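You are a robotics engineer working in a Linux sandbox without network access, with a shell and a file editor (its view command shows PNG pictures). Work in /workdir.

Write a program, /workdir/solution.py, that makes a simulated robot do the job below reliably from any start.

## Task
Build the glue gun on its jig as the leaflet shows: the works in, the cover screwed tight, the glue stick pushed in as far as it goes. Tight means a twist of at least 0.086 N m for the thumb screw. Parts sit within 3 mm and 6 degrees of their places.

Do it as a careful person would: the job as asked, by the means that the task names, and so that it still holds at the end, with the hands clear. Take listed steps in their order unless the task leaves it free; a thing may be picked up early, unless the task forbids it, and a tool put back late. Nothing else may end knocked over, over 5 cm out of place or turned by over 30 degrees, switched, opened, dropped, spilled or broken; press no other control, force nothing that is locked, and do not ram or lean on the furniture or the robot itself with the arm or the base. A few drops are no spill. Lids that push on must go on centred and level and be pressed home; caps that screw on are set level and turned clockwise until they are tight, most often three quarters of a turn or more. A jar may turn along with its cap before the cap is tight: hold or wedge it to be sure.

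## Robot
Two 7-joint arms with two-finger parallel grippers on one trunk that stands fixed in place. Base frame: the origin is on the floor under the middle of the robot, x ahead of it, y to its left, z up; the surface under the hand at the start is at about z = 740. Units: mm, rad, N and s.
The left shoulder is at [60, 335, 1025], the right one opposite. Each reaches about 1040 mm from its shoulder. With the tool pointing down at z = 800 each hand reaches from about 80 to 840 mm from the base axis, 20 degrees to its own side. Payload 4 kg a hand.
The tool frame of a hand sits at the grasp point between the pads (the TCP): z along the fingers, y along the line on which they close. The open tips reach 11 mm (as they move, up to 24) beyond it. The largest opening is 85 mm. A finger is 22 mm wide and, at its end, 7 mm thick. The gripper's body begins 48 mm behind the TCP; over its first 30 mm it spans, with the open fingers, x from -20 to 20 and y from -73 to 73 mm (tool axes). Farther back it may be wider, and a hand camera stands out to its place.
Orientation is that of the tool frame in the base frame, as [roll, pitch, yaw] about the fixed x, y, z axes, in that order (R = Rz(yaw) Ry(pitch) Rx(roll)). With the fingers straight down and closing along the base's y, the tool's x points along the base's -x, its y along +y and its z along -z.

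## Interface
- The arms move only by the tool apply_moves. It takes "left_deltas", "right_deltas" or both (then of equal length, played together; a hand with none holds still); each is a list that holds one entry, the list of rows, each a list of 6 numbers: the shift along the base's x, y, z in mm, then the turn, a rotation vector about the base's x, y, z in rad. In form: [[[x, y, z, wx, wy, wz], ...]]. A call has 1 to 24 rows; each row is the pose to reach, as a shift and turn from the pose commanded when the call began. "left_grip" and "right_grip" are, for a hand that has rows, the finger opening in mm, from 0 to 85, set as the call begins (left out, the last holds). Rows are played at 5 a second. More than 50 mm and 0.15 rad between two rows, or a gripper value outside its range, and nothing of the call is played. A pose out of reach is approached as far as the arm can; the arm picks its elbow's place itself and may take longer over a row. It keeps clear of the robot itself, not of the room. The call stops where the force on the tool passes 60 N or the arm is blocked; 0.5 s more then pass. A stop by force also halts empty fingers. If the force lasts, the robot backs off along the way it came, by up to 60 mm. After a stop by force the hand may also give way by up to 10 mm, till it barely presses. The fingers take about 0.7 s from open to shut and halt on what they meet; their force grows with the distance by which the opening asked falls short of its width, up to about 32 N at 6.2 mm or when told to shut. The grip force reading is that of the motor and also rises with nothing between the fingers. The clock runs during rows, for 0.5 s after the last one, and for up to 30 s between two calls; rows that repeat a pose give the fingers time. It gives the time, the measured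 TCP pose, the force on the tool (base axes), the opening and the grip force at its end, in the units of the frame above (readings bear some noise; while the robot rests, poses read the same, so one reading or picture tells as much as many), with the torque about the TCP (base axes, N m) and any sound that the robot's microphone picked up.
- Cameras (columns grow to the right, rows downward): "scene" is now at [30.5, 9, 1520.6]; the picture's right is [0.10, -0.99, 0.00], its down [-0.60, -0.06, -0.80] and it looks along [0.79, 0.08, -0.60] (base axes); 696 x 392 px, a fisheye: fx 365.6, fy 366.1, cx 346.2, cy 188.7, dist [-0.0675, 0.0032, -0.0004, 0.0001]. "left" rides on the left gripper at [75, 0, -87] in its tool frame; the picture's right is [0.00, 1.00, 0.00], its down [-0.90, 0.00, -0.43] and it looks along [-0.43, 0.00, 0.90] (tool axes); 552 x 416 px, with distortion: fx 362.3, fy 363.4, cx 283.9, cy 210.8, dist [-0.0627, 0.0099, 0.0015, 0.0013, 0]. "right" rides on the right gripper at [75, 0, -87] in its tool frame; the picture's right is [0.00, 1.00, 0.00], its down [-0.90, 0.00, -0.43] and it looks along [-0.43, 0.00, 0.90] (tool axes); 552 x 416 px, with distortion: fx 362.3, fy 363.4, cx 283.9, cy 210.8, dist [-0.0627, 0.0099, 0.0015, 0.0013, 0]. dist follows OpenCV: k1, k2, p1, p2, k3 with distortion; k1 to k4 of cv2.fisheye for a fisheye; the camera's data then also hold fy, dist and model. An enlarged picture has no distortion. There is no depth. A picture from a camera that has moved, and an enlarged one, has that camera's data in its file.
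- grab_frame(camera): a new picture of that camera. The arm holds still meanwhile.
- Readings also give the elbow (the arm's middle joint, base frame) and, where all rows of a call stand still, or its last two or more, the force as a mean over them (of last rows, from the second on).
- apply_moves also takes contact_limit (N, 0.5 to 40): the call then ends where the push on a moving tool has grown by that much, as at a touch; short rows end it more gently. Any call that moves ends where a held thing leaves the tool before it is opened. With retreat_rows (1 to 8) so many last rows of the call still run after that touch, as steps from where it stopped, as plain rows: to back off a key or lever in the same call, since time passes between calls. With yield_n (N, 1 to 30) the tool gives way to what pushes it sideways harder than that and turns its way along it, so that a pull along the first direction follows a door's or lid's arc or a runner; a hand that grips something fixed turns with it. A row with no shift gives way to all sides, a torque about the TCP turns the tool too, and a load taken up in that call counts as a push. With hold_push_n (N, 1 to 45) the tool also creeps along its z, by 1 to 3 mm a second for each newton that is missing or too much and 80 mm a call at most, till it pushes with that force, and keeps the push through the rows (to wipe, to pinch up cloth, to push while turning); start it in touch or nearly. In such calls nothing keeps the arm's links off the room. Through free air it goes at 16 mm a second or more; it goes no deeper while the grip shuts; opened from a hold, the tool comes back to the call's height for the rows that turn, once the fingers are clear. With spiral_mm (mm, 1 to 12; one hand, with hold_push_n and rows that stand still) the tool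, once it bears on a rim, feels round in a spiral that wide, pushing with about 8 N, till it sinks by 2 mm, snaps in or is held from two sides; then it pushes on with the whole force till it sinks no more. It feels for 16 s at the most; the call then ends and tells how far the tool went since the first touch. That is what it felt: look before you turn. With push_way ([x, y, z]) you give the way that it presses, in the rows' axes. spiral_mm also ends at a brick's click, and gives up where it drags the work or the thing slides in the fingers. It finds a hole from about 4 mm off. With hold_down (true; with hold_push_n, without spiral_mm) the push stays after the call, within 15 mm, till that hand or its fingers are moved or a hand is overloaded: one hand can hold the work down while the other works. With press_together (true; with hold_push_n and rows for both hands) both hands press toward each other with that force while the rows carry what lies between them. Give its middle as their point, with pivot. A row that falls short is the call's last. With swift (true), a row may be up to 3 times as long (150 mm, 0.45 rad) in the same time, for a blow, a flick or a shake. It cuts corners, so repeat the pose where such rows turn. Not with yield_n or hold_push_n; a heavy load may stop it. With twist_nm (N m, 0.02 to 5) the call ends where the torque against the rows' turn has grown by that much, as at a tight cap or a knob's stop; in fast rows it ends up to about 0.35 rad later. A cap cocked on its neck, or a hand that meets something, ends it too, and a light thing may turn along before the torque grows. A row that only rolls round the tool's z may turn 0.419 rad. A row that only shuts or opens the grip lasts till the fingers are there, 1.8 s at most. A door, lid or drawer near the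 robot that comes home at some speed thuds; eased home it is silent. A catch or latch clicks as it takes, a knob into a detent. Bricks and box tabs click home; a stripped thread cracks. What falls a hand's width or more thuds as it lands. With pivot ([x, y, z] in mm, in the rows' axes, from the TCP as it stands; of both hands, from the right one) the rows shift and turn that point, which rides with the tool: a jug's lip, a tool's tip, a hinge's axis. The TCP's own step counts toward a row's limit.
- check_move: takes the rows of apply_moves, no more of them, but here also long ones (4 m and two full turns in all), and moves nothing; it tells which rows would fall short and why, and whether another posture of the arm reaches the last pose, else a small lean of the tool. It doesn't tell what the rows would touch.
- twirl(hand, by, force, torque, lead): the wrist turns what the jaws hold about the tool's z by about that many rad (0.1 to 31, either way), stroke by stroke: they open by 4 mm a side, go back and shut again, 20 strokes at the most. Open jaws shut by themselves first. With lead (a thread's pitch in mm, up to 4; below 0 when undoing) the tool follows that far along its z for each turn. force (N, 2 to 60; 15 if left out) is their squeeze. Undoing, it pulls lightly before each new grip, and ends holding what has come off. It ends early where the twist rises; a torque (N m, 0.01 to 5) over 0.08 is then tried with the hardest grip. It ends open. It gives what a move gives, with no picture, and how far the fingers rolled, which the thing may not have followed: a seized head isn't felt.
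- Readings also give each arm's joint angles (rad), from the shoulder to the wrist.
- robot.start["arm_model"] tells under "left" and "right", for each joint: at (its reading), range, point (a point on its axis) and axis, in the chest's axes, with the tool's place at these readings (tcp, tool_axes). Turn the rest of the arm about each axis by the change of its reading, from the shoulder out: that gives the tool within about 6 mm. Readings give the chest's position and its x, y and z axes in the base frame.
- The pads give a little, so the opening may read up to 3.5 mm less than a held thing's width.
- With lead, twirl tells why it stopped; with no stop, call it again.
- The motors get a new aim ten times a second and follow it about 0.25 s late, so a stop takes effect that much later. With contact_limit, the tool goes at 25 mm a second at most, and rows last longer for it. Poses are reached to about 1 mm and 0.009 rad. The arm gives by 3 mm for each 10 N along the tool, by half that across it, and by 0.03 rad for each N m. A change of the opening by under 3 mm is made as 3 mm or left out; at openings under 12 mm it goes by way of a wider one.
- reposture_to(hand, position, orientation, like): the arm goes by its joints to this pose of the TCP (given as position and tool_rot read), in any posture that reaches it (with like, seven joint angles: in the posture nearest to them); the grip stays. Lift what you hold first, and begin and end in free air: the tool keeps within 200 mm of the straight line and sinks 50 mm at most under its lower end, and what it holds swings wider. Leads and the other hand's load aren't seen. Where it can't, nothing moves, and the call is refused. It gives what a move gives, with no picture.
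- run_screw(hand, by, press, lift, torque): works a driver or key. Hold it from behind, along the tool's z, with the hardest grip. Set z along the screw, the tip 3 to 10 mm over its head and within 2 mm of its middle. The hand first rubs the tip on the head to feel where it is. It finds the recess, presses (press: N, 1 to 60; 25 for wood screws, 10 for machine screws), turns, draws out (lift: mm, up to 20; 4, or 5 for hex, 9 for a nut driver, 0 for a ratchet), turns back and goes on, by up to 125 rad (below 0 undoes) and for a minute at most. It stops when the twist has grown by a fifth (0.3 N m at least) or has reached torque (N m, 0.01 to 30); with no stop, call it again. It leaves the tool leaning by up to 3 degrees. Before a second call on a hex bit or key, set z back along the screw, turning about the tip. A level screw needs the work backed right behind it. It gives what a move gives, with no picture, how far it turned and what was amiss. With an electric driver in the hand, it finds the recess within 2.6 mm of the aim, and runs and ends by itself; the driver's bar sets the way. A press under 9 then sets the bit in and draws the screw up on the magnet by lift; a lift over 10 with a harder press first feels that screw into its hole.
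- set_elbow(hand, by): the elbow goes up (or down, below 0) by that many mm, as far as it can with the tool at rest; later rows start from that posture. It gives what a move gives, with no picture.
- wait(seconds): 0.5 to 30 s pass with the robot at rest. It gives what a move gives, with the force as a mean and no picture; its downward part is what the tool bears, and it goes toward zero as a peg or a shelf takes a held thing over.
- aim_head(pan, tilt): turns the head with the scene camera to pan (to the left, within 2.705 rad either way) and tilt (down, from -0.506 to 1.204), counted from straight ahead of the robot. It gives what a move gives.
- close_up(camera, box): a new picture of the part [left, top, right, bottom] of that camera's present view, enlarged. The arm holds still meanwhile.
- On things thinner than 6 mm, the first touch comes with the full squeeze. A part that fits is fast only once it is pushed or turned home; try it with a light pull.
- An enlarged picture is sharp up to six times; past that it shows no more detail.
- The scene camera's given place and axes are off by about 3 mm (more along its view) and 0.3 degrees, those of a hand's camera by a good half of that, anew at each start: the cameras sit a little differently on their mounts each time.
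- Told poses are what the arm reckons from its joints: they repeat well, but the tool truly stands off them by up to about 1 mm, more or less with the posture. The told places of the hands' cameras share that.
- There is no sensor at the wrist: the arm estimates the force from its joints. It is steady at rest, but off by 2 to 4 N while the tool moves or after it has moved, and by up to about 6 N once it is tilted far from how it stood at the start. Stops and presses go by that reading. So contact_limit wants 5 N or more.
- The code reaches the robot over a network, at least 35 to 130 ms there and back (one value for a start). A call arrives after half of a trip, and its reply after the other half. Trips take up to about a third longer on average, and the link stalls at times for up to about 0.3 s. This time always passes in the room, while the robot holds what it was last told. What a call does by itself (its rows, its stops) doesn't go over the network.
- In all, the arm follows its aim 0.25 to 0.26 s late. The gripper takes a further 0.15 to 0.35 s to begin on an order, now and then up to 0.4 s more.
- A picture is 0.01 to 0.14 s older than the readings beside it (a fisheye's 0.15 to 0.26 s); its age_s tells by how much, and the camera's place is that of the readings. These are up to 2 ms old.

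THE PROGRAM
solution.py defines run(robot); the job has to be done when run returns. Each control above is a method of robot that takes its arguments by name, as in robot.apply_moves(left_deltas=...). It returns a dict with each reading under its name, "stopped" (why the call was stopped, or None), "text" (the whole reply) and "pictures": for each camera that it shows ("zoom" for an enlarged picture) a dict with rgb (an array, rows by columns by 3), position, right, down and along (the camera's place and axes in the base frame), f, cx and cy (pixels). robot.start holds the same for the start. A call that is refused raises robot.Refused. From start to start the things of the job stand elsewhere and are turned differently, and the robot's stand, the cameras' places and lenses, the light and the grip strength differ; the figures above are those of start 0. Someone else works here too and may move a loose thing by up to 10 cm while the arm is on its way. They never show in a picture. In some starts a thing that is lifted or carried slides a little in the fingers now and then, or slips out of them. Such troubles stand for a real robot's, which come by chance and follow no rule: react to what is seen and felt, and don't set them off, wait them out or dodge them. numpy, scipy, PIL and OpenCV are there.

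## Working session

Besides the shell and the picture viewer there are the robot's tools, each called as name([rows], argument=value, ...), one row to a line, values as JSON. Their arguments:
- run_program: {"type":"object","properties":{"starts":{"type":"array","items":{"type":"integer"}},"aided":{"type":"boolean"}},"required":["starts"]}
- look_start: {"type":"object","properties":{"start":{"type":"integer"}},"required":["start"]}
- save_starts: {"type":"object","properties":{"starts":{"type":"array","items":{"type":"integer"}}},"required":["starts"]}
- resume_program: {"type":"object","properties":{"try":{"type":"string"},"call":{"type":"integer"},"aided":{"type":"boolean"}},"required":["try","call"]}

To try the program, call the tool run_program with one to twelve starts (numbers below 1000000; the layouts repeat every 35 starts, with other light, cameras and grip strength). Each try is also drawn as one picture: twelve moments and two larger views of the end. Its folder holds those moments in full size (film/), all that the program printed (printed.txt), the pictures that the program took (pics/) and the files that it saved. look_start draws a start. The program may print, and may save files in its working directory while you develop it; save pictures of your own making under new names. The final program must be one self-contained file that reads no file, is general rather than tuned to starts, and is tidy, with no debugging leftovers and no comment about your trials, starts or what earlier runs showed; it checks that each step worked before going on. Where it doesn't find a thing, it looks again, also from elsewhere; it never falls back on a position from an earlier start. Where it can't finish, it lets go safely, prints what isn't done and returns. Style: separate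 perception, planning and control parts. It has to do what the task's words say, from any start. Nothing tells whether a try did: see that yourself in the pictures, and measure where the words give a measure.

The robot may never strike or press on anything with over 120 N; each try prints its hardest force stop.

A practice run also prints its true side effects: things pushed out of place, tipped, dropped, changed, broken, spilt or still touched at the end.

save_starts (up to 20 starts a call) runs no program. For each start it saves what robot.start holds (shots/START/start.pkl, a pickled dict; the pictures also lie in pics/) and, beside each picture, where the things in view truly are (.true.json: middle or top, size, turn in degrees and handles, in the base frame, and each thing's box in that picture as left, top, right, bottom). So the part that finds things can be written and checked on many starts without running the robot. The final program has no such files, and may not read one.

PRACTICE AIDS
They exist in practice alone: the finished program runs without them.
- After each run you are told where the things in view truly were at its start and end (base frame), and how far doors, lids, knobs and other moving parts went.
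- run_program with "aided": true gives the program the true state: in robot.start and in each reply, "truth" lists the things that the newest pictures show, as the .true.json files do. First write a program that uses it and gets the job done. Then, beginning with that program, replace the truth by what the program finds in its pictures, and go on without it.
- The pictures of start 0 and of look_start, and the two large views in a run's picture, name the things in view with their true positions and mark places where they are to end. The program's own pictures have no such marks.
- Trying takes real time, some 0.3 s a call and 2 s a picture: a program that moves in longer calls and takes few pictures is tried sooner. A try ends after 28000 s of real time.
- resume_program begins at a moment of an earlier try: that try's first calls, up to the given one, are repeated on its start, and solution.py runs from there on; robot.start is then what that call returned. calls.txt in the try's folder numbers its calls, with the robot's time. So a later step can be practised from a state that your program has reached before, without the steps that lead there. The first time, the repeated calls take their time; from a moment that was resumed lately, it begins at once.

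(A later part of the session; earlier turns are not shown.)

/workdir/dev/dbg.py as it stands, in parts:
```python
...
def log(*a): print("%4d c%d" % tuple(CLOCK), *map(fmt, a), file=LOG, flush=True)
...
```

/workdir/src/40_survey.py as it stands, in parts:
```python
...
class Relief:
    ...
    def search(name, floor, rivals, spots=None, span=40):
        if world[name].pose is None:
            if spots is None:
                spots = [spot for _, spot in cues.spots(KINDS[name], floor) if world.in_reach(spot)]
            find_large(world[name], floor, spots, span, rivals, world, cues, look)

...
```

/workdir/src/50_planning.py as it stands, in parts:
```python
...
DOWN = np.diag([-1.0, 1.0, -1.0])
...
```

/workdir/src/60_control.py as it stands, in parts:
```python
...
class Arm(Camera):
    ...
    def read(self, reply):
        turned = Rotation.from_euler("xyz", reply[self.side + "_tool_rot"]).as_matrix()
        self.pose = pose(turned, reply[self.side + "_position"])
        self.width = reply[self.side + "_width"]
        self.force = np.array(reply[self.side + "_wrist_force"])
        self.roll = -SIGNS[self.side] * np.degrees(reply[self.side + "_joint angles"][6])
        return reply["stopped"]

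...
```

```bash
cd /workdir && cat src/00_head.py src/30_vision.py && grep -n "^def \|^class " src/10_geometry.py src/35_match.py && sed -n '/^def refine/,$p' src/35_match.py && cat tmp/ed1.py | head -30 && cat dev/resume.sh dev/build.sh
```

```text
"""Builds the cordless glue gun on its jig, step by step as the leaflet shows.

The file has these parts: geometry, the models of the things, perception, planning, control
and the job. Things are found and measured by fitting the edges of their models to pictures.
"""

import itertools
from collections import Counter, namedtuple
from functools import cached_property, lru_cache, partial

import cv2
import numpy as np
from numpy.lib.stride_tricks import sliding_window_view
from scipy.ndimage import gaussian_filter, gaussian_filter1d, maximum_filter
from scipy.spatial import ConvexHull
from scipy.spatial.transform import Rotation

# ======================================================================================
# Perception: pictures, and fitting models to them
# ======================================================================================

LINEAR = ((np.arange(256) / 255) ** 2.2).astype(np.float32)
NEAR_REACHES = (2, 1.5, 1, 1, 0.6, 0.4, 0.3)
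FAR_REACHES = (4, 3, *NEAR_REACHES)


def camera_pose(picture):
    u, _, v = np.linalg.svd(np.array([picture[k] for k in ("right", "down", "along")]).T)
    return pose(u @ v, picture["position"])


def light_of(rgb, gain):
    """The linear light in a picture; where red is clipped, it is guessed from the other two."""
    light = LINEAR[rgb] * np.float32(gain)
    red, green, blue = np.moveaxis(light, -1, 0)
    guess = green * np.clip(green / (blue + 1e-4), 1, 2.2) ** 0.6
    light[..., 0] = np.where(rgb[..., 0] > 250, np.maximum(red, guess), red)
    return light


class View:
    """An enlarged picture, the pose of its camera, and the things that stand in its way."""

    def __init__(self, picture, correction, gain):
        self.pose = correction @ camera_pose(picture)
        self.focal, self.middle = picture["f"], np.array([picture["cx"], picture["cy"]])
        self.light = cv2.GaussianBlur(light_of(picture["rgb"], gain), (0, 0), 0.6)
        self.size = np.array(self.light.shape[1::-1])
        self.blockers = []

    @property
    def eye(self):
        return self.pose[:3, 3]

    def project(self, points):
        local = (points - self.eye) @ self.pose[:3, :3]
        return self.middle + self.focal * local[..., :2] / np.maximum(local[..., 2:], 1.0)

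    def cast(self, place, height):
        """The point at a height that a place in the picture shows."""
        ray = self.pose[:3, :3] @ np.r_[(place - self.middle) / self.focal, 1]
        return self.eye + ray * (height - self.eye[2]) / min(ray[2], -1e-3)

    def pixel(self, point):
        """The size of a pixel at a point, in mm."""
        return np.linalg.norm(point - self.eye) / self.focal

    def off_centre(self, point):
        return abs(self.project(point) / self.size - 0.5).max()

    def frames(self, points):
        place = self.project(points)
        return ((place > 3) & (place < self.size - 4)).all(-1)

    def sees(self, points, others=()):
        seen = self.frames(points)
        for shape, T, margin in (*self.blockers, *others):
            back = inverse(T)
            seen[seen] = ~shape.hides(apply(back, points[seen]), apply(back, self.eye), margin)
        return seen

    def sample(self, image, points):
        place = self.project(points).astype(np.float32)
        return cv2.remap(image, place[..., 0], place[..., 1], cv2.INTER_LINEAR,
                         borderMode=cv2.BORDER_REPLICATE)


class Trace:
    """The edge points of a shape that a view shows."""

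    def __init__(self, view, shape, T, others=()):
        index, points, side, outline = shape.contour(apply(inverse(T), view.eye),
                                                     lambda p: view.frames(apply(T, p)))
        seen = view.sees(apply(T, points), others)
        edge = shape.edge[index[seen]]
        self.view, self.outline, self.owner = view, outline[seen], shape.owner[edge]
        self.points, self.side = apply(T, points[seen]), side[seen] @ T[:3, :3].T
        self.along, self.length = unit(shape.span[edge]) @ T[:3, :3].T, shape.lengths[edge]
        self.pixel = view.pixel(self.points.mean(0) if len(edge) else T[:3, 3])

    def edges(self, reach):
        """Offset (mm, outward) and contrast of the likeliest edge within reach of each point."""
        reach = max(reach, 1.5 * self.pixel)
        step = max(self.pixel / 2, reach / 24)
        count = int(np.ceil(reach / step))
        offsets = step * np.arange(-count - 6, count + 7)
        line = self.points[:, None] + self.side[:, None] * offsets[:, None]
        profile = np.mean([self.view.sample(self.view.light, line + self.along[:, None] * 2 * k * step)
                           for k in range(-2, 3)], axis=0)
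        slope = gaussian_filter1d(profile, 1.6, axis=1, order=1)
        level = gaussian_filter1d(profile, 4.0, axis=1) + 0.004
        sharp = np.linalg.norm(slope, axis=2)[:, 5:-5]
        contrast = 230 * np.linalg.norm(slope * level ** -0.55, axis=2)[:, 6:-6]
        before, here, after = sharp[:, :-2], sharp[:, 1:-1], sharp[:, 2:]
        offsets = offsets[6:-6]
        merit = np.sqrt(contrast) * np.exp(-(offsets / reach) ** 2) * ((here > before) & (here >= after))
        best = np.arange(len(merit)), merit.argmax(1)
        bend = np.minimum(before - 2 * here + after, -1e-9)[best]
        offset = offsets[best[1]] + np.clip((before - after)[best] / bend, -1, 1) * step / 2
        return offset, np.where(merit[best] > 0, contrast[best], 0)


def fit(shapes, T, views, spread, reaches, others=(), slack=0.0, axes=np.eye(3)):
    """Refine the pose T, known to within spread, until the model's edges lie on the pictured ones.

    shapes is one shape, or one for each view. Each view may be off by slack on its own.
    spread holds three shifts and three turns, along and about the axes.
    """
    shapes = shapes if isinstance(shapes, list) else [shapes] * len(views)
    root = np.kron(np.eye(2), axes) / spread
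    prior, start = root @ root.T, T
    own, play = [np.zeros(6) for _ in views], np.repeat([slack, slack / 300], 3) ** 2
    for reach in reaches:
        normal, pull, parts = prior.copy(), prior @ difference(start, T), []
        for shape, view, offset in zip(shapes, views, own):
            trace = Trace(view, shape, nudged(T, offset), others)
            A, b = np.zeros((6, 6)), np.zeros(6)
            if len(trace.points) > 5:
                error, contrast = trace.edges(reach)
                noise = 0.05 + 0.3 * trace.pixel
                weight = np.minimum(contrast / 15, 1) / (1 + (error / max(reach / 3, noise)) ** 2)
                weight *= np.where(trace.outline, 1, 0.4) * np.where(trace.side[:, 2] < -0.2, 0.5, 1)
                J = np.c_[trace.side, np.cross(trace.points - T[:3, 3], trace.side)]
                weighted = J.T * weight / (8 * noise ** 2)
                H = weighted @ J
                loosen = np.linalg.inv(np.eye(6) + H * play)
                A, b = loosen @ H, loosen @ (weighted @ error + H @ offset)
            normal, pull = normal + A, pull + b
            parts.append((A, b))
        step = np.linalg.solve(normal, pull)
        own = [play * (b - A @ step) for A, b in parts]
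        T = nudged(T, step)
    return T


src/10_geometry.py:8:def unit(v):
src/10_geometry.py:13:def rot(vector):
src/10_geometry.py:17:def rot_vector(R):
src/10_geometry.py:21:def pose(R=None, p=(0, 0, 0)):
src/10_geometry.py:29:def shift(x=0.0, y=0.0, z=0.0):
src/10_geometry.py:33:def turn(axis, degrees):
src/10_geometry.py:37:def inverse(T):
src/10_geometry.py:41:def apply(T, points):
src/10_geometry.py:45:def apply_all(poses, points):
src/10_geometry.py:49:def moved(T, vector):
src/10_geometry.py:54:def nudged(T, step):
src/10_geometry.py:59:def difference(A, B):
src/10_geometry.py:64:def gap(A, B):
src/10_geometry.py:70:def tipped(start, end):
src/10_geometry.py:77:def across(axis):
src/10_geometry.py:81:def levelled(T):
src/10_geometry.py:85:def wrapped(degrees, middle=0.0):
src/10_geometry.py:89:class Solid:
src/10_geometry.py:120:def prism(outline, z0, z1, colour, radius=0.0, frame=np.eye(4)):
src/10_geometry.py:131:def box(xs, ys, zs, colour, radius=0.0, frame=np.eye(4)):
src/10_geometry.py:136:def circle(centre, axis, diameter, sides=24):
src/10_geometry.py:144:def rod(start, end, diameter, colour, radius=0.0, end_diameter=None, sides=24):
src/10_geometry.py:153:class Mark:
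src/10_geometry.py:160:def hole(centre, normal, diameter):
src/10_geometry.py:164:class Shape:
src/35_match.py:20:def white_balance(view, spot, extent):
src/35_match.py:27:def colour_maps(light):
src/35_match.py:38:def edge_maps(light, directions):
src/35_match.py:53:def attitudes(kind, cell, leaning=False):
src/35_match.py:70:class Cues:
src/35_match.py:137:def match(kind, cues, spot, span, floors, turned, others=()):
src/35_match.py:158:def refine(kind, T, views, span, degrees, rise, others=()):
src/35_match.py:170:def evidence(shape, T, views, others=()):
src/35_match.py:184:def mount_error(widths, views):
def refine(kind, T, views, span, degrees, rise, others=()):
    """Measure a thing that has shifted by up to span, and turned a little, from the pose T."""
    shape, centre = kind.shape, apply(T, kind.shape.centre)
    cell = np.clip(shape.reach / 90, 0.8, 1.5)
    count = int(np.radians(degrees) * shape.reach / (2 * cell) + 0.5)
    turned = [turn(Z, degrees * i / max(count, 1)) @ T for i in range(-count, count + 1)]
    cues = [Cues(view, centre, cell) for view in views]
    T = match(kind, cues, centre, span, [shape.bottom(T)], turned, others)[0][1]
    spread = (2, 2, rise, 1e-3, 1e-3, 3 / shape.reach)
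    return fit(shape, T, views, spread, (3, *NEAR_REACHES), others, 0.3 * (len(views) - 1))


def evidence(shape, T, views, others=()):
    """The share of a shape's edges that the views show, and the length (mm) by which they win."""
    shown = length = 0.0
    for view in views:
        trace = Trace(view, shape, T, others)
        if len(trace.points) > 5:
            slack = 0.25 + 0.6 * trace.pixel
            error, contrast = trace.edges(2 * slack)
            weights = np.where(trace.outline, 1, 0.5) * trace.length
            shown += weights @ (contrast / (contrast + 4) * np.exp(-(error / slack) ** 2 / 2))
            length += weights.sum()
    return shown / max(length, 1.0), shown - 0.3 * length


def mount_error(widths, views):
    """How a hand camera sits off its told place, from views of the pads in the tool's frame."""
    shapes, results = [pad_shape(width) for width in widths], []
    for guess in itertools.product((-2.5, 2.5), (-4, 0, 4), (-2.5, 2.5)):
        T = fit(shapes, shift(*guess), views, [3] * 3 + [0.002] * 3, (4, 3, 2, 2, 1.5, 1, 1, 0.5))
        results.append((sum(evidence(s, T, [view])[0] for s, view in zip(shapes, views)), T))
    share, T = max(results, key=lambda result: result[0])
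    T = fit(shapes, shift(*T[:3, 3]), views, [3] * 3 + [0.002] * 3, (1, 0.5, 0.5, 0.3, 0.3))
    return inverse(T), share / len(views)
import re
def sub(path, old, new, count=1):
    s = open(path).read()
    assert s.count(old) >= 1, (path, old)
    assert count != 1 or s.count(old) == 1, (path, old, s.count(old))
    open(path, "w").write(s.replace(old, new))
def cut(path, start, end, new=""):
    s = open(path).read(); i = s.index(start); j = s.index(end, i + 1) if end else len(s)
    open(path, "w").write(s[:i] + new + s[j:])
#!/bin/bash
# usage: resume.sh run call [extra files]
cd /workdir; python -c "
import sys,zlib,base64
print('RESUME = pickle.loads(zlib.decompress(base64.b64decode(%r)))' % base64.b64encode(zlib.compress(open('runs/$1/state$2.pkl','rb').read())))" > tmp/resume.py
shift; shift; dev/build.sh dev/dbg.py tmp/resume.py "$@"
#!/bin/bash
# usage: build.sh [extra files appended]
cd /workdir; cat src/*.py "$@" > solution.py; python -m py_compile solution.py && wc -l solution.py
```

```bash
cd /workdir && ls runs | tail -15; sed -n '/== the cover/,/== the screw 1/p' runs/039_*14*/log.txt | cut -c1-170 | grep -v "^.* anchor housing\|measure \(sleeve\|heater\|guide\|carriage\|pilot\|switch\|trigger\|charg\|cell\)\|error \(sleeve\|heater\|guide\|carriage\|pilot\|switch\|trigger\|charg\|cell\)" | head -90
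```

```text
038_start4
038_start6
038_start8
039_start0
039_start1
039_start14
039_start15
039_start19
039_start2
039_start3
039_start4
039_start5
039_start6
039_start7
039_start8
 599 c329 == the cover
 606 c333   measure cover ok (0.65 0.54 False) at [ 666.7 -229.7  754.9] moved [ 0.8 -0.9 -0.4] up (-0.00 0.00 1.00) (n61 n62)
 687 c378   measure cover ok (0.65 0.69 False) at [ 666.7 -229.9  754.9] moved [-0.  -0.1 -0.5] up (0.00 -0.00 1.00) (n81 n82)
 687 c378  plan cover (right 42.50 final 2.65 9 10) 0.1s
 705 c384  pick ((0.71 343.84) (2.13 0.64)) width 42.40 
 708 c386   held ((0.85 308.28) (0.85 306.84)) [-0.8 -1.   1.2  0.2  0.2 -0.3] n83
 714 c389    feel again 2 True [-1.4  0.1  1.8]
 714 c389   lower 5.54 xy [ 0.5 -0.2  0.3 -0.2  0.3] F [-1.4  0.1  1.8]
 722 c392   lower 2.04 xy [ 0.1  0.2 -0.2  0.1  0.1] F [-2.7 -1.6  7.4]
 729 c395   lower 0.74 xy [ 0.1  0.7  0.3 -0.4 -0.3] F [-4.3  1.5  4.9]
 738 c401   anchor jig (0.61 468.27) [0.1 1.3 0.1] rise 0.49 
 738 c401   measure cover ok (0.73 0.50 False) at [674.   22.  776.7] moved [-0.7  0.3  1.5] up (0.00 0.00 1.00) (n85 n86)
 738 c401   error cover ([-1.1 -0.2  2.5] [ 0.  -0.  -0.1]) [2.5 2.5 2.5]
 738 c401  plan cover (right 42.50 final 1.85 15 15) 0.0s
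 750 c406  pick ((0.85 451.75) (0.72 1.36)) width 42.40 
 751 c408   held ((0.85 311.36) (0.84 307.73)) [-0.3 -0.9  0.7  0.1  0.1 -0.2] n87
 757 c411    feel again 2 True [-1.3 -0.1  1. ]
 757 c411   lower 5.67 xy [ 0.1 -0.2  0.3 -0.3 -0.1] F [-1.3 -0.1  1. ]
 765 c414   lower 1.67 xy [ 0.3  0.2 -0.1  0.   0.1] F [-3.3  0.5  6.9]
 773 c417   lower 0.87 xy [-0.1  0.7  0.1 -0.5 -0.4] F [-2.8  2.1  5. ]
 781 c423   anchor jig (0.66 543.85) [0.  0.2 0. ] rise 0.43 
 781 c423   measure cover ok (0.71 0.50 False) at [673.7  21.7 776.6] moved [-0.9  0.1  1.5] up (0.00 0.00 1.00) (n89 n90)
 781 c423   error cover ([-0.6 -0.5  2.5] [ 0.  -0.  -0.3]) [2.4 2.5 2.5]
 781 c423  plan cover (right 42.50 final 1.85 15 15) 0.0s
 793 c428  pick ((0.85 451.70) (0.61 1.32)) width 42.40 
 794 c430   held ((0.86 309.81) (0.86 311.05)) [-1.6 -0.4  0.5  0.   0.2 -0. ] n91
 800 c433    feel again 2 True [-1.9  0.2  2.8]
 800 c433   lower 6.16 xy [ 0.9  0.8  0.4 -0.2  0.1] F [-1.9  0.2  2.8]
 808 c436   lower 3.86 xy [ 0.7  0.1  0.4  0.  -0.1] F [-4.3 -1.3  9.7]
 816 c439   lower 1.16 xy [ 0.7 -0.  -0.1  0.2 -0. ] F [-3.   0.6  5.6]
 824 c445   anchor jig (0.69 583.33) [-0.  0.  0.] rise 0.25 
 824 c445   measure cover ok (0.81 0.50 False) at [674.1  21.5 776.7] moved [-0.7  0.8  1.4] up (0.03 0.00 1.00) (n93 n94)
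 824 c445   error cover ([-1.3 -0.1  2.7] [ 0.2 -1.7  0.3]) [1.8 3.5 4.2]
 824 c445  plan cover (right 42.50 final 1.86 14 15) 0.0s
 836 c450  pick ((0.86 456.41) (0.60 0.52)) width 42.40 
 837 c452   held ((0.85 306.49) (0.84 302.14)) [-0.2 -0.7  0.3  0.1 -0.1 -0.1] n95
 842 c455    feel again 2 False [-2.6  0.5  5.4]
 842 c455   lower 1.78 xy [0.1 0.2 0.5 0.1 0.1] F [-2.6  0.5  5.4]
 850 c458   lower 1.78 xy [ 0.1  0.3  0.  -0.   0.1] F [-3.9 -0.6  5.7]
 858 c461   lower 1.68 xy [0.1 0.3 0.4 0.1 0. ] F [-2.9  0.3  5. ]
 860 c464   held ((0.82 290.14) (0.83 294.03)) [ 0.1 -0.3 -0.2  0.2 -0.1 -0.1] n97
 864 c466   lower 4.79 xy [ 1.5  0.4  0.9 -0.4  0.1] F [-2.4 -1.6  7.9]
 872 c469   lower 1.79 xy [0.1 0.3 0.1 0.2 0.1] F [-2.9  1.5  4.6]
 879 c472   lower 1.39 xy [ 0.1  0.   0.2 -0.2  0.2] F [-2.9  1.   5.2]
 882 c475   held ((0.79 271.21) (0.82 282.66)) [-0.  -0.  -0.4  0.2 -0.1 -0.2] n99
 889 c479    feel again 3 False [-2.1  1.   4. ]
 889 c479   lower 1.66 xy [ 0.3  0.2 -0.   0.2  0.1] F [-2.1  1.   4. ]
 896 c482   lower 1.76 xy [0.4 0.2 0.1 0.1 0.1] F [-3.1  1.8  3.8]
 904 c485   lower 1.66 xy [0.1 0.1 0.2 0.  0. ] F [-2.2  1.1  4.2]
 912 c491   anchor jig (0.61 469.90) [ 0.2 -0.1 -0. ] rise 0.09 
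 912 c491   measure cover ok (0.79 0.50 False) at [673.9  21.  776.6] moved [-0.3  0.   0.6] up (0.03 0.01 1.00) (n101 n102)
 912 c491   error cover ([-0.7 -0.3  2.8] [ 0.3 -1.8  0.2]) [1.9 3.8 4. ]
 912 c491  plan cover (right 42.50 final 1.87 15 15) 0.0s
 924 c496  pick ((0.85 451.33) (0.75 0.50)) width 42.40 
 925 c498   held ((0.84 304.38) (0.84 302.10)) [-0.4 -0.6  0.4  0.1 -0.1 -0.1] n103
 929 c500   lower 5.44 xy [ 1.6  0.2  1.  -0.5  0.2] F [-3.2 -1.5  7.9]
 937 c503   lower 2.04 xy [0.5 0.2 0.2 0.3 0.1] F [-4.5  2.7  4.9]
 944 c506   lower 1.94 xy [ 0.  -0.1  0.  -0.1  0.2] F [-3.2 -0.6  3.9]
 947 c509   held ((0.83 294.61) (0.83 297.81)) [ 0.2 -0.4 -0.3  0.2 -0.  -0.2] n105
 950 c511   lower 5.27 xy [ 1.7  0.5  0.9 -0.3  0.1] F [-2.6  0.3  8.6]
 958 c514   lower 1.97 xy [0.6 0.3 0.  0.2 0.2] F [-2.1  0.4  5.3]
 966 c517   lower 1.97 xy [0.3 0.2 0.  0.1 0.1] F [-4.1 -1.4  5.9]
 968 c520   held ((0.81 283.74) (0.82 290.43)) [ 0.  -0.4 -0.2  0.2 -0.  -0.1] n107
 972 c522   lower 4.63 xy [ 1.5  0.7  1.1 -0.5  0.4] F [-2.9 -0.7  6.9]
 980 c525   lower 4.93 xy [ 0.6 -0.4  0.7 -0.3 -0.2] F [-1.4 -1.2  9.5]
 988 c528   lower 1.73 xy [0.1 0.7 0.1 0.2 0.1] F [-3.2  1.3  5.8]
 996 c534   anchor jig (0.65 529.44) [-0.2  0.2 -0. ] rise 0.08 
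 996 c534   measure cover ok (0.78 0.50 False) at [673.8  21.  776.5] moved [-0.4 -0.5  0.5] up (0.03 0.01 1.00) (n109 n110)
 996 c534   error cover ([-0.8 -0.5  2.8] [ 0.4 -1.8  0.3]) [1.9 3.8 3.7]
 996 c534  plan cover (right 42.50 final 1.87 10 10) 0.0s
1008 c539  pick ((0.86 467.23) (0.69 0.36)) width 42.40 
1009 c541   held ((0.85 306.53) (0.85 305.37)) [ 0.1 -0.4  0.3  0.1  0.  -0. ] n111
1014 c544    feel again 2 False [-2.4 -0.4  4.8]
1014 c544   lower 1.94 xy [0.5 0.1 0.3 0.  0.2] F [-2.4 -0.4  4.8]
1022 c547   lower 2.04 xy [ 0.8  0.7 -0.1 -0.1  0.2] F [-3.6 -0.5  4.3]
1030 c550   lower 1.84 xy [ 0.6  0.6  0.1  0.  -0.1] F [-3.4  0.7  5.4]
1032 c553   held ((0.84 296.71) (0.84 300.13)) [-0.1 -0.3 -0.2  0.2  0.  -0.2] n113
1037 c556    feel again 2 False [-2.3 -0.3  3.9]
1037 c556   lower 1.93 xy [0.5 0.1 0.2 0.3 0.2] F [-2.3 -0.3  3.9]
1045 c559   lower 1.63 xy [0.  0.1 0.1 0.2 0.2] F [-4.1  0.4  5.5]
1052 c562   lower 1.63 xy [ 0.   0.5  0.1  0.2 -0.1] F [-3.3  0.6  3.5]
1055 c565   held ((0.82 284.15) (0.84 293.94)) [-0.3 -0.5 -0.5  0.2  0.1 -0.2] n115
1058 c567   lower 5.06 xy [ 1.5  0.3  1.  -0.5  0.2] F [-2.8 -0.6  7.9]
1066 c570   lower 1.86 xy [0.6 0.6 0.  0.2 0.4] F [-3.7  0.3  4.3]
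1074 c573   lower 1.76 xy [-0.1  0.3  0.3  0.1  0.1] F [-1.9  1.4  3.5]
1082 c579   anchor jig (0.60 452.17) [-0.1 -0.2  0. ] rise 0.25 
1082 c579   measure cover ok (0.78 0.50 False) at [673.9  21.  776.5] moved [-0.  -0.2  0.3] up (0.03 0.01 1.00) (n117 n118)
1082 c579   error cover ([-0.8 -0.4  2.7] [ 0.4 -1.8  0.3]) [1.8 3.7 3.8]
1082 c579  plan cover (right 42.50 final 1.87 15 15) 0.0s
1093 c584  pick ((0.86 450.85) (0.74 0.50)) width 42.40 
```

```bash
cd /workdir && sed -n '/== the cover/,/== the screw 1/p' runs/039_start14/log.txt | grep "error\|anchor housing" | cut -c1-150 | head -24;  sed -n '/== the cover/,/== the screw 1/p' runs/039_start14/log.txt | tail -42 | cut -c1-150
```

```text
 615 c337   anchor housing (0.72 698.28) [ 0.1 -0.4  0. ] rise 0.20 
 615 c337   error sleeve ([-0.1  0.4 -0.2] [-0.  -0.  -0.2]) 
 622 c341   anchor housing (0.67 357.23) [-0.2  0.2  0. ] rise -0.29 
 622 c341   error heater ([ 0.3  0.3 -0.3] [-3.6 -0.2 -0.3]) 
 631 c346   anchor housing (0.69 682.79) [ 0.7  0.1 -0.1] rise -0.28 
 631 c346   error guide ([-0.2  0.4 -0.1] [-0.  -0.  -0.4]) 
 639 c350   anchor housing (0.59 556.26) [-0.1 -0.3  0.1] rise -0.03 
 639 c350   error carriage ([-0.2 -0.1 -0. ] [-0.  0. -1.]) 
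 646 c354   anchor housing (0.65 852.21) [-0.3 -0.2 -0. ] rise 0.10 
 646 c354   error pilot light ([ 0.4  0.3 -0.3] [-0.  -0.  -0.4]) 
 652 c358   anchor housing (0.64 696.63) [-0.2  0.  -0. ] rise 0.21 
 652 c358   error switch ([-0.2  0.4 -0.2] [-0.   0.  -0.1]) 
 659 c362   anchor housing (0.66 638.58) [-0.   0.2  0. ] rise 0.13 
 659 c362   error trigger ([ 0.   0.  -0.1] [ 2.9  0.9 -0.4]) 
 669 c366   anchor housing (0.55 420.79) [-0.2  0.1  0.1] rise -0.17 
 669 c366   error charging module ([ 0.2 -0.3 -0.2] [ 0.  -0.   0.1]) 
 675 c370   anchor housing (0.63 736.65) [ 0.1 -0.2 -0. ] rise -0.33 
 675 c370   error cell ([-0.   0.6  0.6] [-0.  -0.   0.1]) 
 681 c374   anchor housing (0.70 1434.04) [ 0.3 -0.2 -0.1] rise -0.05 
 708 c386   anchor housing (0.00 0.00) [0. 0. 0.] rise 0.00 n84
 738 c401   error cover ([-1.1 -0.2  2.5] [ 0.  -0.  -0.1]) [2.5 2.5 2.5]
 751 c408   anchor housing (0.00 0.00) [0. 0. 0.] rise 0.00 n88
 781 c423   error cover ([-0.6 -0.5  2.5] [ 0.  -0.  -0.3]) [2.4 2.5 2.5]
 794 c430   anchor housing (0.00 0.00) [0. 0. 0.] rise 0.00 n92
1058 c567   lower 5.06 xy [ 1.5  0.3  1.  -0.5  0.2] F [-2.8 -0.6  7.9]
1066 c570   lower 1.86 xy [0.6 0.6 0.  0.2 0.4] F [-3.7  0.3  4.3]
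1074 c573   lower 1.76 xy [-0.1  0.3  0.3  0.1  0.1] F [-1.9  1.4  3.5]
1082 c579   anchor jig (0.60 452.17) [-0.1 -0.2  0. ] rise 0.25 
1082 c579   measure cover ok (0.78 0.50 False) at [673.9  21.  776.5] moved [-0.  -0.2  0.3] up (0.03 0.01 1.00) (n117 n118)
1082 c579   error cover ([-0.8 -0.4  2.7] [ 0.4 -1.8  0.3]) [1.8 3.7 3.8]
1082 c579  plan cover (right 42.50 final 1.87 15 15) 0.0s
1093 c584  pick ((0.86 450.85) (0.74 0.50)) width 42.40 
1094 c586   held ((0.86 311.27) (0.86 309.44)) [ 0.5 -0.2  0.4  0.1  0.   0.3] n119
1094 c586   anchor housing (0.00 0.00) [0. 0. 0.] rise 0.00 n120
1098 c588   lower 2.01 xy [ 0.3 -0.   0.2 -0.1  0.3] F [-2.8 -0.6  6.7]
1106 c591   lower 1.81 xy [ 0.2  0.5  0.2 -0.1  0.2] F [-4.9 -0.1  6.6]
1113 c594   lower 0.41 xy [0.5 0.6 0.2 0.2 0.3] F [-2.1  2.1  3.7]
1121 c600   anchor jig (0.64 518.89) [ 0.1  0.  -0. ] rise -0.02 
1121 c600   measure cover ok (0.80 0.50 False) at [673.7  20.9 776.4] moved [-0.7 -0.5  1.7] up (0.00 -0.03 1.00) (n121 n122)
1121 c600   error cover ([-0.9 -0.3  0.5] [-1.4 -0.1  0.7]) [1.  0.2 4.2]
1121 c600  plan cover (right 42.50 final 1.83 13 15) 0.0s
1134 c605  pick ((0.86 458.59) (0.74 0.58)) width 42.40 
1135 c607   held ((0.86 312.40) (0.86 314.80)) [-0.  -0.4  1.1  0.1  0.   0.2] n123
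1135 c607   anchor housing (0.00 0.00) [0. 0. 0.] rise 0.00 n124
1139 c609   lower 5.81 xy [ 2.1  0.7  0.9 -0.5 -0.1] F [-3.  -1.3  9.8]
1147 c612   lower 1.71 xy [ 0.3  0.2  0.2  0.1 -0.1] F [-3.5 -1.1  8.4]
1154 c615   lower 0.61 xy [0.4 0.6 0.2 0.1 0.2] F [-1.8  2.3  4.3]
1162 c621   anchor jig (0.62 490.00) [ 0.2  0.1 -0. ] rise -0.03 
1162 c621   measure cover ok (0.79 0.50 False) at [673.8  20.4 776.2] moved [-0.6 -1.   1.3] up (0.00 -0.02 1.00) (n125 n126)
1162 c621   error cover ([-1.  -0.3  0.5] [-1.3 -0.1  1.1]) [1.  0.2 3.8]
1162 c621  plan cover (right 42.50 final 1.83 13 15) 0.0s
1174 c626  pick ((0.87 462.84) (0.61 0.31)) width 42.40 
1175 c628   held ((0.86 315.08) (0.86 314.91)) [-0.8 -0.6  0.8  0.1  0.2  0.1] n127
1175 c628   anchor housing (0.00 0.00) [0. 0. 0.] rise 0.00 n128
1179 c630   lower 5.71 xy [ 1.5  0.6  1.  -0.3  0.1] F [-3.8 -0.5  9.4]
1187 c633   lower 4.11 xy [ 0.7 -0.4  0.6 -0.2 -0.2] F [-1.9 -1.2  9.5]
1195 c636   lower 1.41 xy [ 0.2  0.4  0.   0.2 -0.1] F [-4.3  0.3  6.9]
1197 c639   held ((0.73 240.25) (0.77 263.45)) [-0.2 -0.4 -0.8  0.2  0.  -0.4] n129
1197 c639   anchor housing (0.00 0.00) [0. 0. 0.] rise 0.00 n130
1201 c641   lower 5.32 xy [ 1.6  0.4  0.7 -0.9  0.2] F [-3.2 -1.1  8.4]
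1209 c644   lower 1.82 xy [0.1 0.4 0.1 0.1 0.2] F [-2.  -0.5  6. ]
1216 c647   lower 0.92 xy [-0.2  0.2  0.3 -0.6 -0.1] F [-4.5  1.8  4.3]
1224 c653   anchor jig (0.57 411.17) [-0.1 -0.1 -0. ] rise -0.11 
1224 c653   measure cover ok (0.76 0.50 False) at [673.5  21.9 774.4] moved [-0.9  0.8 -0.9] up (-0.00 0.00 1.00) (n131 n132)
1224 c653   error cover ([-1.3 -0.7  0.2] [0.  0.  0.1]) [0.2 0.2 0.1]
1224 c653 == the screw 1
```

```bash
cd /workdir && for s in 0 1 2 3 4 5 6 7 8 15 19; do echo "--- $s"; sed -n '/== the cover/,/== the screw 1/p' runs/039_start$s/log.txt | grep -A40 "plan cover" | grep "plan cover\|lower\|error cover\|held" | grep -v "^.*error \(sl\|he\)" | cut -c10-130 | head -12; done
```

```text
--- 0
  plan cover (right 42.50 final 2.65 10 10) 0.1s
    ! apply_moves stopped in row 4 (right hand): the held thing left the tool; the commanded pose is now the measured one
  plan cover (right 42.50 final 1.60 0 0) 0.0s
   held ((0.80 256.49) (0.80 256.10)) [ 0.1 -0.2  0.6 -0.   0.1  0.1] n102
   lower -0.52 xy [ 0.5 -0.   0.1 -0.1  0.1] F [-0.6 -0.2  0.5]
   error cover ([-0.5  0.7  0.1] [-0.  0.  0.]) [0.1 0.1 0.1]
--- 1
  plan cover (right 42.50 final 1.60 0 0) 0.1s
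   held ((0.80 265.50) (0.81 269.47)) [-0.2 -0.5  1.1 -0.   0.1  0.1] n78
   lower -0.67 xy [ 0.1 -0.5  0.3 -0.3 -0.2] F [0.1 0.8 1.9]
   error cover ([0.2 0.5 0. ] [-0.   0.  -0.1]) [0. 0. 0.]
--- 2
  plan cover (right 42.50 final 2.65 9 9) 0.1s
   held ((0.83 304.75) (0.82 302.24)) [ 0.2 -0.2  0.4  0.   0.1 -0.1] n71
   lower -1.38 xy [-0.   0.   0.1 -0.   0. ] F [-0.6  0.7  1.4]
   error cover ([-0.2  0.2  0.1] [-0.  -0.   0.1]) [0.1 0.1 0.2]
--- 3
  plan cover (right 42.50 final 2.65 10 10) 0.1s
   held ((0.63 176.88) (0.83 285.09)) [ 0.6 -0.7  4.   0.  -1.8  0. ] n74
   lower -0.88 xy [ 0.2  0.5  0.3 -0.2  0. ] F [-0.5  1.4  1.7]
   error cover ([-0.5 -0.2  0. ] [0. 0. 0.]) [0. 0. 0.]
--- 4
  plan cover (right 42.50 final 2.65 9 9) 0.1s
   held ((0.84 305.19) (0.84 308.48)) [-0.3 -0.4 -0.3 -0.1 -0.   0.1] n78
   lower -0.67 xy [-0.1 -0.   0.3 -0.   0. ] F [-1.  -0.9  3.8]
   error cover ([-0.2 -0.1  0.1] [-0.  -0.   0.1]) [0.1 0.1 0.1]
--- 5
  plan cover (right 42.50 final 2.65 10 10) 0.1s
   held ((0.81 295.70) (0.81 293.78)) [-0.1 -0.2  0.3 -0.   0.1  0.1] n87
   lower 2.58 xy [ 0.7  0.7  0.2 -0.1  0. ] F [0.2 1.5 4.4]
   lower -0.92 xy [ 0.2 -0.2  0.3  0.1  0. ] F [-0.8  2.2  1. ]
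   error cover ([-0.7  0.4 -0.1] [-0.   0.   0.1]) [-0.1 -0.1 -0.1]
--- 6
  plan cover (right 42.50 final 2.65 9 10) 0.1s
   held ((0.83 291.39) (0.83 289.98)) [-0.3 -0.4  0.7  0.   0.1  0.2] n69
   lower 1.76 xy [ 0.8 -0.1  0.1 -0.3 -0.2] F [-0.1 -2.1  3.3]
   lower 1.56 xy [ 0.1  0.3  0.1 -0.3  0.4] F [-2.6 -0.8  3.6]
   lower 0.36 xy [ 0.3 -0.6  0.   0.1 -0. ] F [-2.1 -0.9  2.7]
   error cover ([0.4 0.1 0.2] [0. 0. 0.]) [0.2 0.2 0.2]
--- 7
  plan cover (right 42.50 final 1.65 9 10) 0.1s
   held ((0.84 294.28) (0.82 292.17)) [ 0.3 -0.2  0.3  0.   0.2  0. ] n81
   lower -1.29 xy [-0.  -0.5  0.5 -0.1 -0.2] F [ 0.  -1.   4.5]
   error cover ([ 0.1  0.1 -0. ] [-0.  -0.  -0.1]) [-0. -0.  0.]
--- 8
  plan cover (right 42.50 final 2.65 9 9) 0.1s
   held ((0.58 161.07) (0.84 317.93)) [ 0.4 -0.3  3.9  0.1 -2.1 -0.1] n72
   lower -1.01 xy [ 0.1  0.   0.2  0.  -0. ] F [-1.   0.2  2. ]
   error cover ([-0.7  0.6  0.3] [-0.  -0.   0.1]) [0.2 0.3 0.3]
--- 15
  plan cover (right 42.50 final 1.60 0 0) 0.1s
   held ((0.80 252.83) (0.79 252.37)) [ 0.2 -0.4  0.5  0.   0.2 -0. ] n104
   lower -0.88 xy [ 0.3  0.3  0.1 -0.1  0. ] F [1.6 0.4 3.9]
   error cover ([-0.5  0.6 -0.3] [0. 0. 0.]) [-0.3 -0.3 -0.3]
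--- 19
  plan cover (right 42.50 final 1.65 9 10) 0.1s
   held ((0.84 296.40) (0.85 298.63)) [ 0.6 -0.5  0.  -0.1  0.2  0.2] n92
   lower 0.07 xy [ 0.7  0.1  0.3 -0.  -0.2] F [2.7 1.8 4.8]
   error cover ([0.1 0.6 0.3] [ 0.   0.  -0.1]) [0.3 0.3 0.3]
```

```bash
cd /workdir && cat > tmp/st1.py <<'E'
import re,glob,sys,collections,numpy as np
rows=collections.defaultdict(list)
for d in sorted(glob.glob('runs/039_start*')):
    L=open(d+'/log.txt').read().split('\n'); step=None; first=True
    for i,l in enumerate(L):
        if ' == ' in l: step=l.split('== the ')[-1]
        if ' plan ' in l: final='final' in l; first=True; side='left' if 'left' in l else 'right'
        if '  held' in l and final and i+1<len(L) and 'anchor' in L[i+1]:
            a=L[i+1]; q=re.search(r'anchor (\w+( board)?) \(([\d.]+) ([-\d.]+)\) \[(.*)\] rise ([-\d.]+)',a)
            low=[x for x in L[i+2:i+5] if ' lower ' in x]
            if not low: continue
            h=float(low[0].split('lower ')[1].split()[0])
            hd=re.search(r'\)\) \[(.*)\]',l).group(1)
            rows[step.split()[0]].append((d[14:],side[0],first,float(q.group(3)),float(q.group(6)),q.group(5),h,hd)); first=False
for k,v in rows.items():
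    f=[r for r in v if r[2]]
    print(k,len(f),'rise',np.round([np.mean([r[4] for r in f]),np.std([r[4] for r in f])],2),'first L',sorted(round(r[6],1) for r in f))
for k in ('screw',):
    for r in rows[k]: print(*r)
E
python tmp/st1.py
```

```text
sleeve 14 rise [0.22 0.59] first L [-0.3, -0.3, -0.1, -0.1, -0.0, 0.1, 0.2, 0.2, 0.2, 0.8, 2.8, 5.1, 5.3, 5.4]
heater 12 rise [0.51 0.82] first L [-2.0, -0.8, -0.6, -0.4, -0.4, -0.2, 0.0, 0.3, 0.3, 0.3, 1.4, 2.7]
guide 13 rise [0.29 0.52] first L [-0.4, -0.1, -0.1, -0.0, 0.2, 0.2, 0.3, 0.3, 0.6, 1.0, 4.5, 5.1, 5.5]
carriage 12 rise [0.17 0.48] first L [-0.1, -0.1, -0.0, 0.2, 0.3, 0.3, 0.8, 1.3, 1.3, 4.3, 5.1, 5.3]
pilot 12 rise [0.32 0.6 ] first L [-0.6, -0.4, -0.3, 0.0, -0.0, 0.1, 0.2, 0.2, 0.3, 0.3, 0.6, 1.2]
switch 12 rise [0.35 0.68] first L [-0.9, -0.3, -0.0, 0.0, 0.0, 0.0, 0.1, 0.2, 0.3, 0.3, 1.1, 2.6]
trigger 14 rise [0.28 0.45] first L [-0.9, -0.7, -0.6, -0.4, -0.3, -0.1, 0.1, 0.1, 0.1, 0.2, 0.3, 0.4, 15.8, 16.5]
charging 12 rise [0.24 0.39] first L [-0.5, -0.5, -0.1, 0.1, 0.2, 0.2, 0.3, 0.3, 0.3, 0.4, 0.6, 5.7]
cell 12 rise [0.37 0.35] first L [-1.1, -1.1, -0.6, -0.4, -0.3, -0.3, -0.3, -0.2, -0.2, 0.1, 0.1, 0.1]
cover 20 rise [0. 0.] first L [-1.4, -1.3, -1.0, -0.9, -0.9, -0.7, -0.7, -0.5, 0.1, 1.8, 1.8, 1.9, 2.0, 2.6, 5.4, 5.5, 5.7, 5.7, 5.8, 6.2]
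screw 50 rise [0.73 0.57] first L [-3.1, -3.1, -2.9, -2.9, -2.8, -2.6, -2.5, -2.4, -2.3, -2.2, -2.1, -1.6, -1.3, -0.8, -0.7, 1.1, 1.3, 1.6, 1.6, 1.8, 1.9, 2.0, 2.1, 2.1, 2.2, 2.3, 2.4, 2.4, 2.4, 2.5, 2.6, 2.6, 2.6, 2.8, 3.2, 3.2, 5.0, 5.3, 5.6, 6.0, 6.2, 6.5, 6.6, 6.8, 7.0, 7.2, 7.5, 7.5, 8.2, 8.4]
0 r True 0.65 0.43  0.2 -0.4 -0.  2.03 -0.7 -0.4 -0.1  0.2 -0.7 -0.4
0 r True 0.6 0.01  0.  -0.1  0.2 -2.59 -0.1 -0.1 -0.1  0.   0.2  0. 
0 r True 0.58 0.91  0.9 -1.3 -0.  -2.06 -0.3  0.1 -0.1 -0.   0.1  0. 
1 r True 0.62 0.48 -0.1 -1.3  0.  2.52  0.2 -0.5  0.1  0.4  1.2 -0.9
1 r True 0.77 0.74  0.3 -1.3  0.2 2.56  0.1 -0.2  0.1  0.1  1.4 -0.1
1 r True 0.85 1.27  0.4 -0.6  0.  2.36  0.8  0.1  0.2  0.1  0.8 -0.1
1 r True 0.84 1.07  0.5 -0.6 -0.1 2.13  0.2  0.   0.1 -0.2  0.3  0.1
1 r True 0.84 1.14  0.1 -0.7 -0.1 2.63  1.  -0.2  0.2 -0.4  0.2  0.1
1 r True 0.84 0.97  0.3 -0.7 -0.  6.83  0.2 -0.   0.  -0.  -0.  -0. 
1 r True 0.85 1.17  0.3 -1.  -0.1 -3.07  0.6 -0.2  0.2  0.2  0.4 -0.1
1 r True 0.7 -0.37 -0.4 -0.   0.  -2.26  0.6 -0.2  0.1 -0.1 -0.5 -0. 
14 l True 0.77 0.88  1.1 -1.8 -0.1 8.42  -8.2   1.   -5.9   0.7 -15.6  -1. 
14 l True 0.77 0.93  0.2 -0.2  0.  6.58 -0.2  0.5 -0.   0.6  0.8 -1.1
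14 l True 0.71 1.49 -0.2  0.1  0.1 -2.43  0.1  0.5  0.1  0.1 -0.1  0.2
14 l True 0.64 0.51  0.3 -0.3  0.2 1.58 -0.1  0.6  0.  -0.1 -0.2  0.2
15 r True 0.59 0.44  0.8 -1.3 -0.1 7.05 -0.   0.1  0.1  0.3  1.7 -0.5
15 r True 0.78 0.64  0.5 -1.4  0.1 7.48  0.8 -0.2  0.1  0.2 -3.  -0.3
15 r False 0.79 1.14 -0.  -0.1  0.  7.12  0.  -0.4  0.   0.7 -0.4 -1.1
15 r False 0.79 1.22  0.3 -0.3 -0.1 7.24 -0.1  0.   0.   0.6  0.3 -1. 
15 r True 0.8 1.06  0.2 -0.2  0.3 7.21  0.2 -0.4  0.1  0.3  0.3 -0.5
15 r False 0.82 1.11 0.  0.1 0.2 6.97 -0.1  0.1  0.   0.2 -0.  -0.4
15 r False 0.8 1.35 0.1 0.  0.2 6.36  0.1 -0.4  0.1 -0.2 -0.3  0.4
15 r True 0.83 1.38  0.5 -0.5  0.  8.19  0.5 -0.3  0.2 -0.   1.3  0. 
15 r False 0.84 1.31 0.4 0.1 0.2 8.06 -0.1  0.1  0.1  0.2  1.8 -0.1
15 r False 0.85 1.54 -0.1 -0.2  0.1 8.17 -0.  -0.1  0.   0.4  0.8 -0.3
15 l True 0.8 0.28 -1.   0.4  0.2 2.35 -0.  -0.5  0.   0.2  1.2 -0.5
15 r True 0.69 0.16 -0.5 -0.2  0.2 3.16  1.1 -0.2  0.2 -0.   1.6  0. 
19 r True 0.64 0.09 -0.7 -0.1  0.  2.61 -0.8  0.1 -0.2 -0.2  0.   0.5
19 r True 0.7 -0.28  0.4  0.1 -0.  -2.93  0.1  0.  -0.   0.1 -0.3  0. 
19 r True 0.56 -0.16 -0.9  0.2 -0.  -3.07  0.7 -0.5  0.1 -0.3 -0.2  0. 
2 l True 0.8 0.1  0.5 -1.8 -0.1 7.51  0.3 -0.   0.1  0.2  0.7 -0.3
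2 l False 0.79 0.03 -0.2 -0.2 -0.  7.4  0.1  0.1  0.   0.1  0.5 -0.1
2 l False 0.8 -0.03  0.3  0.1 -0.  7.78 -0.4 -0.1 -0.1 -0.  -0.1  0. 
2 l True 0.69 0.28 -0.1  1.5 -0.1 2.3 -1.  -0.1 -0.2 -0.4 -0.6  0.1
2 r True 0.83 1.29 -0.3  0.8  0.2 3.22  0.4 -0.2  0.1 -0.  -1.2 -0. 
2 r True 0.87 1.46  0.3 -0.5  0.1 5.59  0.5 -0.4  0.1  0.4 -0.  -0.2
2 r True 0.86 1.34 -0.  -0.3 -0.  2.09  0.1  0.   0.1 -0.3  0.7  0.2
2 l True 0.69 0.63  1.   0.2 -0.  2.22  0.   0.5  0.  -0.3  0.5  0.5
3 r True 0.63 0.26  0.4 -1.1 -0.1 2.4 -0.3  0.3  0.   0.6  1.5 -1.2
3 r True 0.82 0.56  0.2 -0.2 -0.3 2.77  0.3 -0.2  0.1 -0.1 -1.   0. 
3 r True 0.65 0.56 -0.3 -0.4  0.1 -0.72  1.   0.2  0.3  0.1 -1.  -0. 
4 r True 0.72 0.86  0.4  0.1 -0.1 1.09 -0.1 -0.1 -0.1  0.  -0.4  0. 
4 l True 0.8 0.36  0.2 -0.9 -0.1 -1.26 -0.1  0.   0.   0.1  1.1 -0.2
4 r True 0.71 0.13 -0.2 -0.2  0.  -2.75 -0.2 -0.4  0.  -0.2 -0.8  0. 
5 l True 0.78 1.1 -0.6 -1.9 -0.3 1.63  0.  -0.1  0.1  0.4  1.4 -0.7
5 l True 0.79 1.17 -0.2 -1.  -0.1 4.99  0.9  0.2  0.2  0.1  1.5 -0.3
5 r True 0.68 0.21 -0.4  0.9  0.3 1.83  0.2  0.2  0.  -0.2 -0.7 -0. 
6 r True 0.67 0.57 -0.2  1.3  0.1 1.31 -0.3  0.2  0.  -0.3 -0.8  1. 
6 l True 0.75 1.27  0.6 -1.6 -0.  1.86 -0.3  0.2  0.1 -0.1  0.4  0.1
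6 l True 0.78 0.75  0.2 -1.2 -0.  6.24 -0.5  0.4 -0.1 -0.1  0.6  0.2
6 l True 0.68 1.02  0.4 -0.3 -0.4 -2.48  0.4  0.2  0.1  0.1 -0.8  0.1
7 r True 0.61 0.43  0.3 -1.   0.1 -2.2 -0.4 -0.2 -0.   0.4  0.2 -0.8
7 l True 0.75 0.92  0.5 -1.1 -0.2 6.47  0.1 -0.1  0.1  0.3  1.5 -0.6
7 l False 0.73 1.18  0.1 -0.2 -0.  0.83  0.3 -0.1  0.1  0.   2.9  0. 
7 r True 0.56 -0.06 -0.2  0.3  0.  -2.9  0.2  0.1  0.1 -0.2 -0.6 -0. 
8 l True 0.68 0.3 -0.3 -0.3 -0.  -1.55  0.3 -0.3  0.1 -0.   0.3 -0.2
8 r True 0.7 1.79  0.1 -0.3  0.  5.28  0.1 -0.3  0.1  0.2  0.9 -0.3
8 r True 0.6 1.85  0.   0.9 -0.1 -0.83  0.5 -0.   0.1  0.1  1.2 -0.3
8 r True 0.62 2.23 0.1 1.  0.2 6.04 -0.2  0.1 -0.1  0.1 -2.4 -0.1
8 r False 0.66 2.27 -0.6 -0.1 -0.3 5.72  0.5 -0.   0.1 -0.   0.9  0.1
```

```bash
cd /workdir && cat > tmp/st2.py <<'E'
import re,glob,sys
for d in sorted(glob.glob('runs/%s_start*'%sys.argv[1])):
    L=open(d+'/log.txt').read().split('\n'); seq=[]; step=''
    def flush():
        if len([s for s in seq if s!='|'])>1 or 'all' in sys.argv: print(d[14:],step,side,*seq)
        seq.clear()
    for l in L:
        if ' == ' in l: 
            if seq: flush()
            step=l.split('== the ')[-1]
        if ' plan ' in l:
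            if seq: flush()
            side=' '.join(l.split('(')[-1].split(')')[0].split()[i] for i in (0,2,5)) if 'NONE' not in l else ''
        if '  held' in l and seq: seq.append('|')
        if '  lower ' in l: seq.append('%.1f'%float(l.split('lower ')[1].split()[0]))
        if 'LAY DOWN' in l: seq.append('LAY')
E
python tmp/st2.py 039 | grep -v "screw\|cover"
```

```text
0 carriage left final 14 4.3 -0.1
0 switch right final 35 2.6 2.7 2.7 | 0.1
1 guide right final 0 5.1 5.2 5.4 | 5.4 5.4 5.4 | 5.0 5.0 5.2 LAY -0.4
1 guide right final 0 5.5 5.5 5.7 | -0.1
14 sleeve left final 34 2.8 2.9 2.8 | 2.3 2.6 2.6 | 2.3 2.4 2.3
14 sleeve left final 10 5.1 5.1 4.2 | LAY 3.2
15 trigger right final 0 15.8 15.4 15.2 | 16.6 16.5 16.5 | 16.7 16.2 16.4 LAY -2.7
15 trigger right final 5 16.5 9.6 8.5 | 17.8 17.9 17.9 | 17.7 17.8 18.0 LAY -1.8
19 heater right final 15 2.7 0.3
2 sleeve left final 10 5.3 0.1
3 sleeve left final 10 5.4 5.6 5.7 | 6.1 5.6 5.4 | 0.7
5 carriage left final 9 5.3 5.2 5.1 | 4.2 -0.2
6 carriage left final 15 5.1 4.1 -0.2
7 guide left final 14 4.5 -0.2
7 charging module right final 0 5.7 5.7 5.7 | 5.6 0.1
7 glue stick right final 0 LAY 6.0
```

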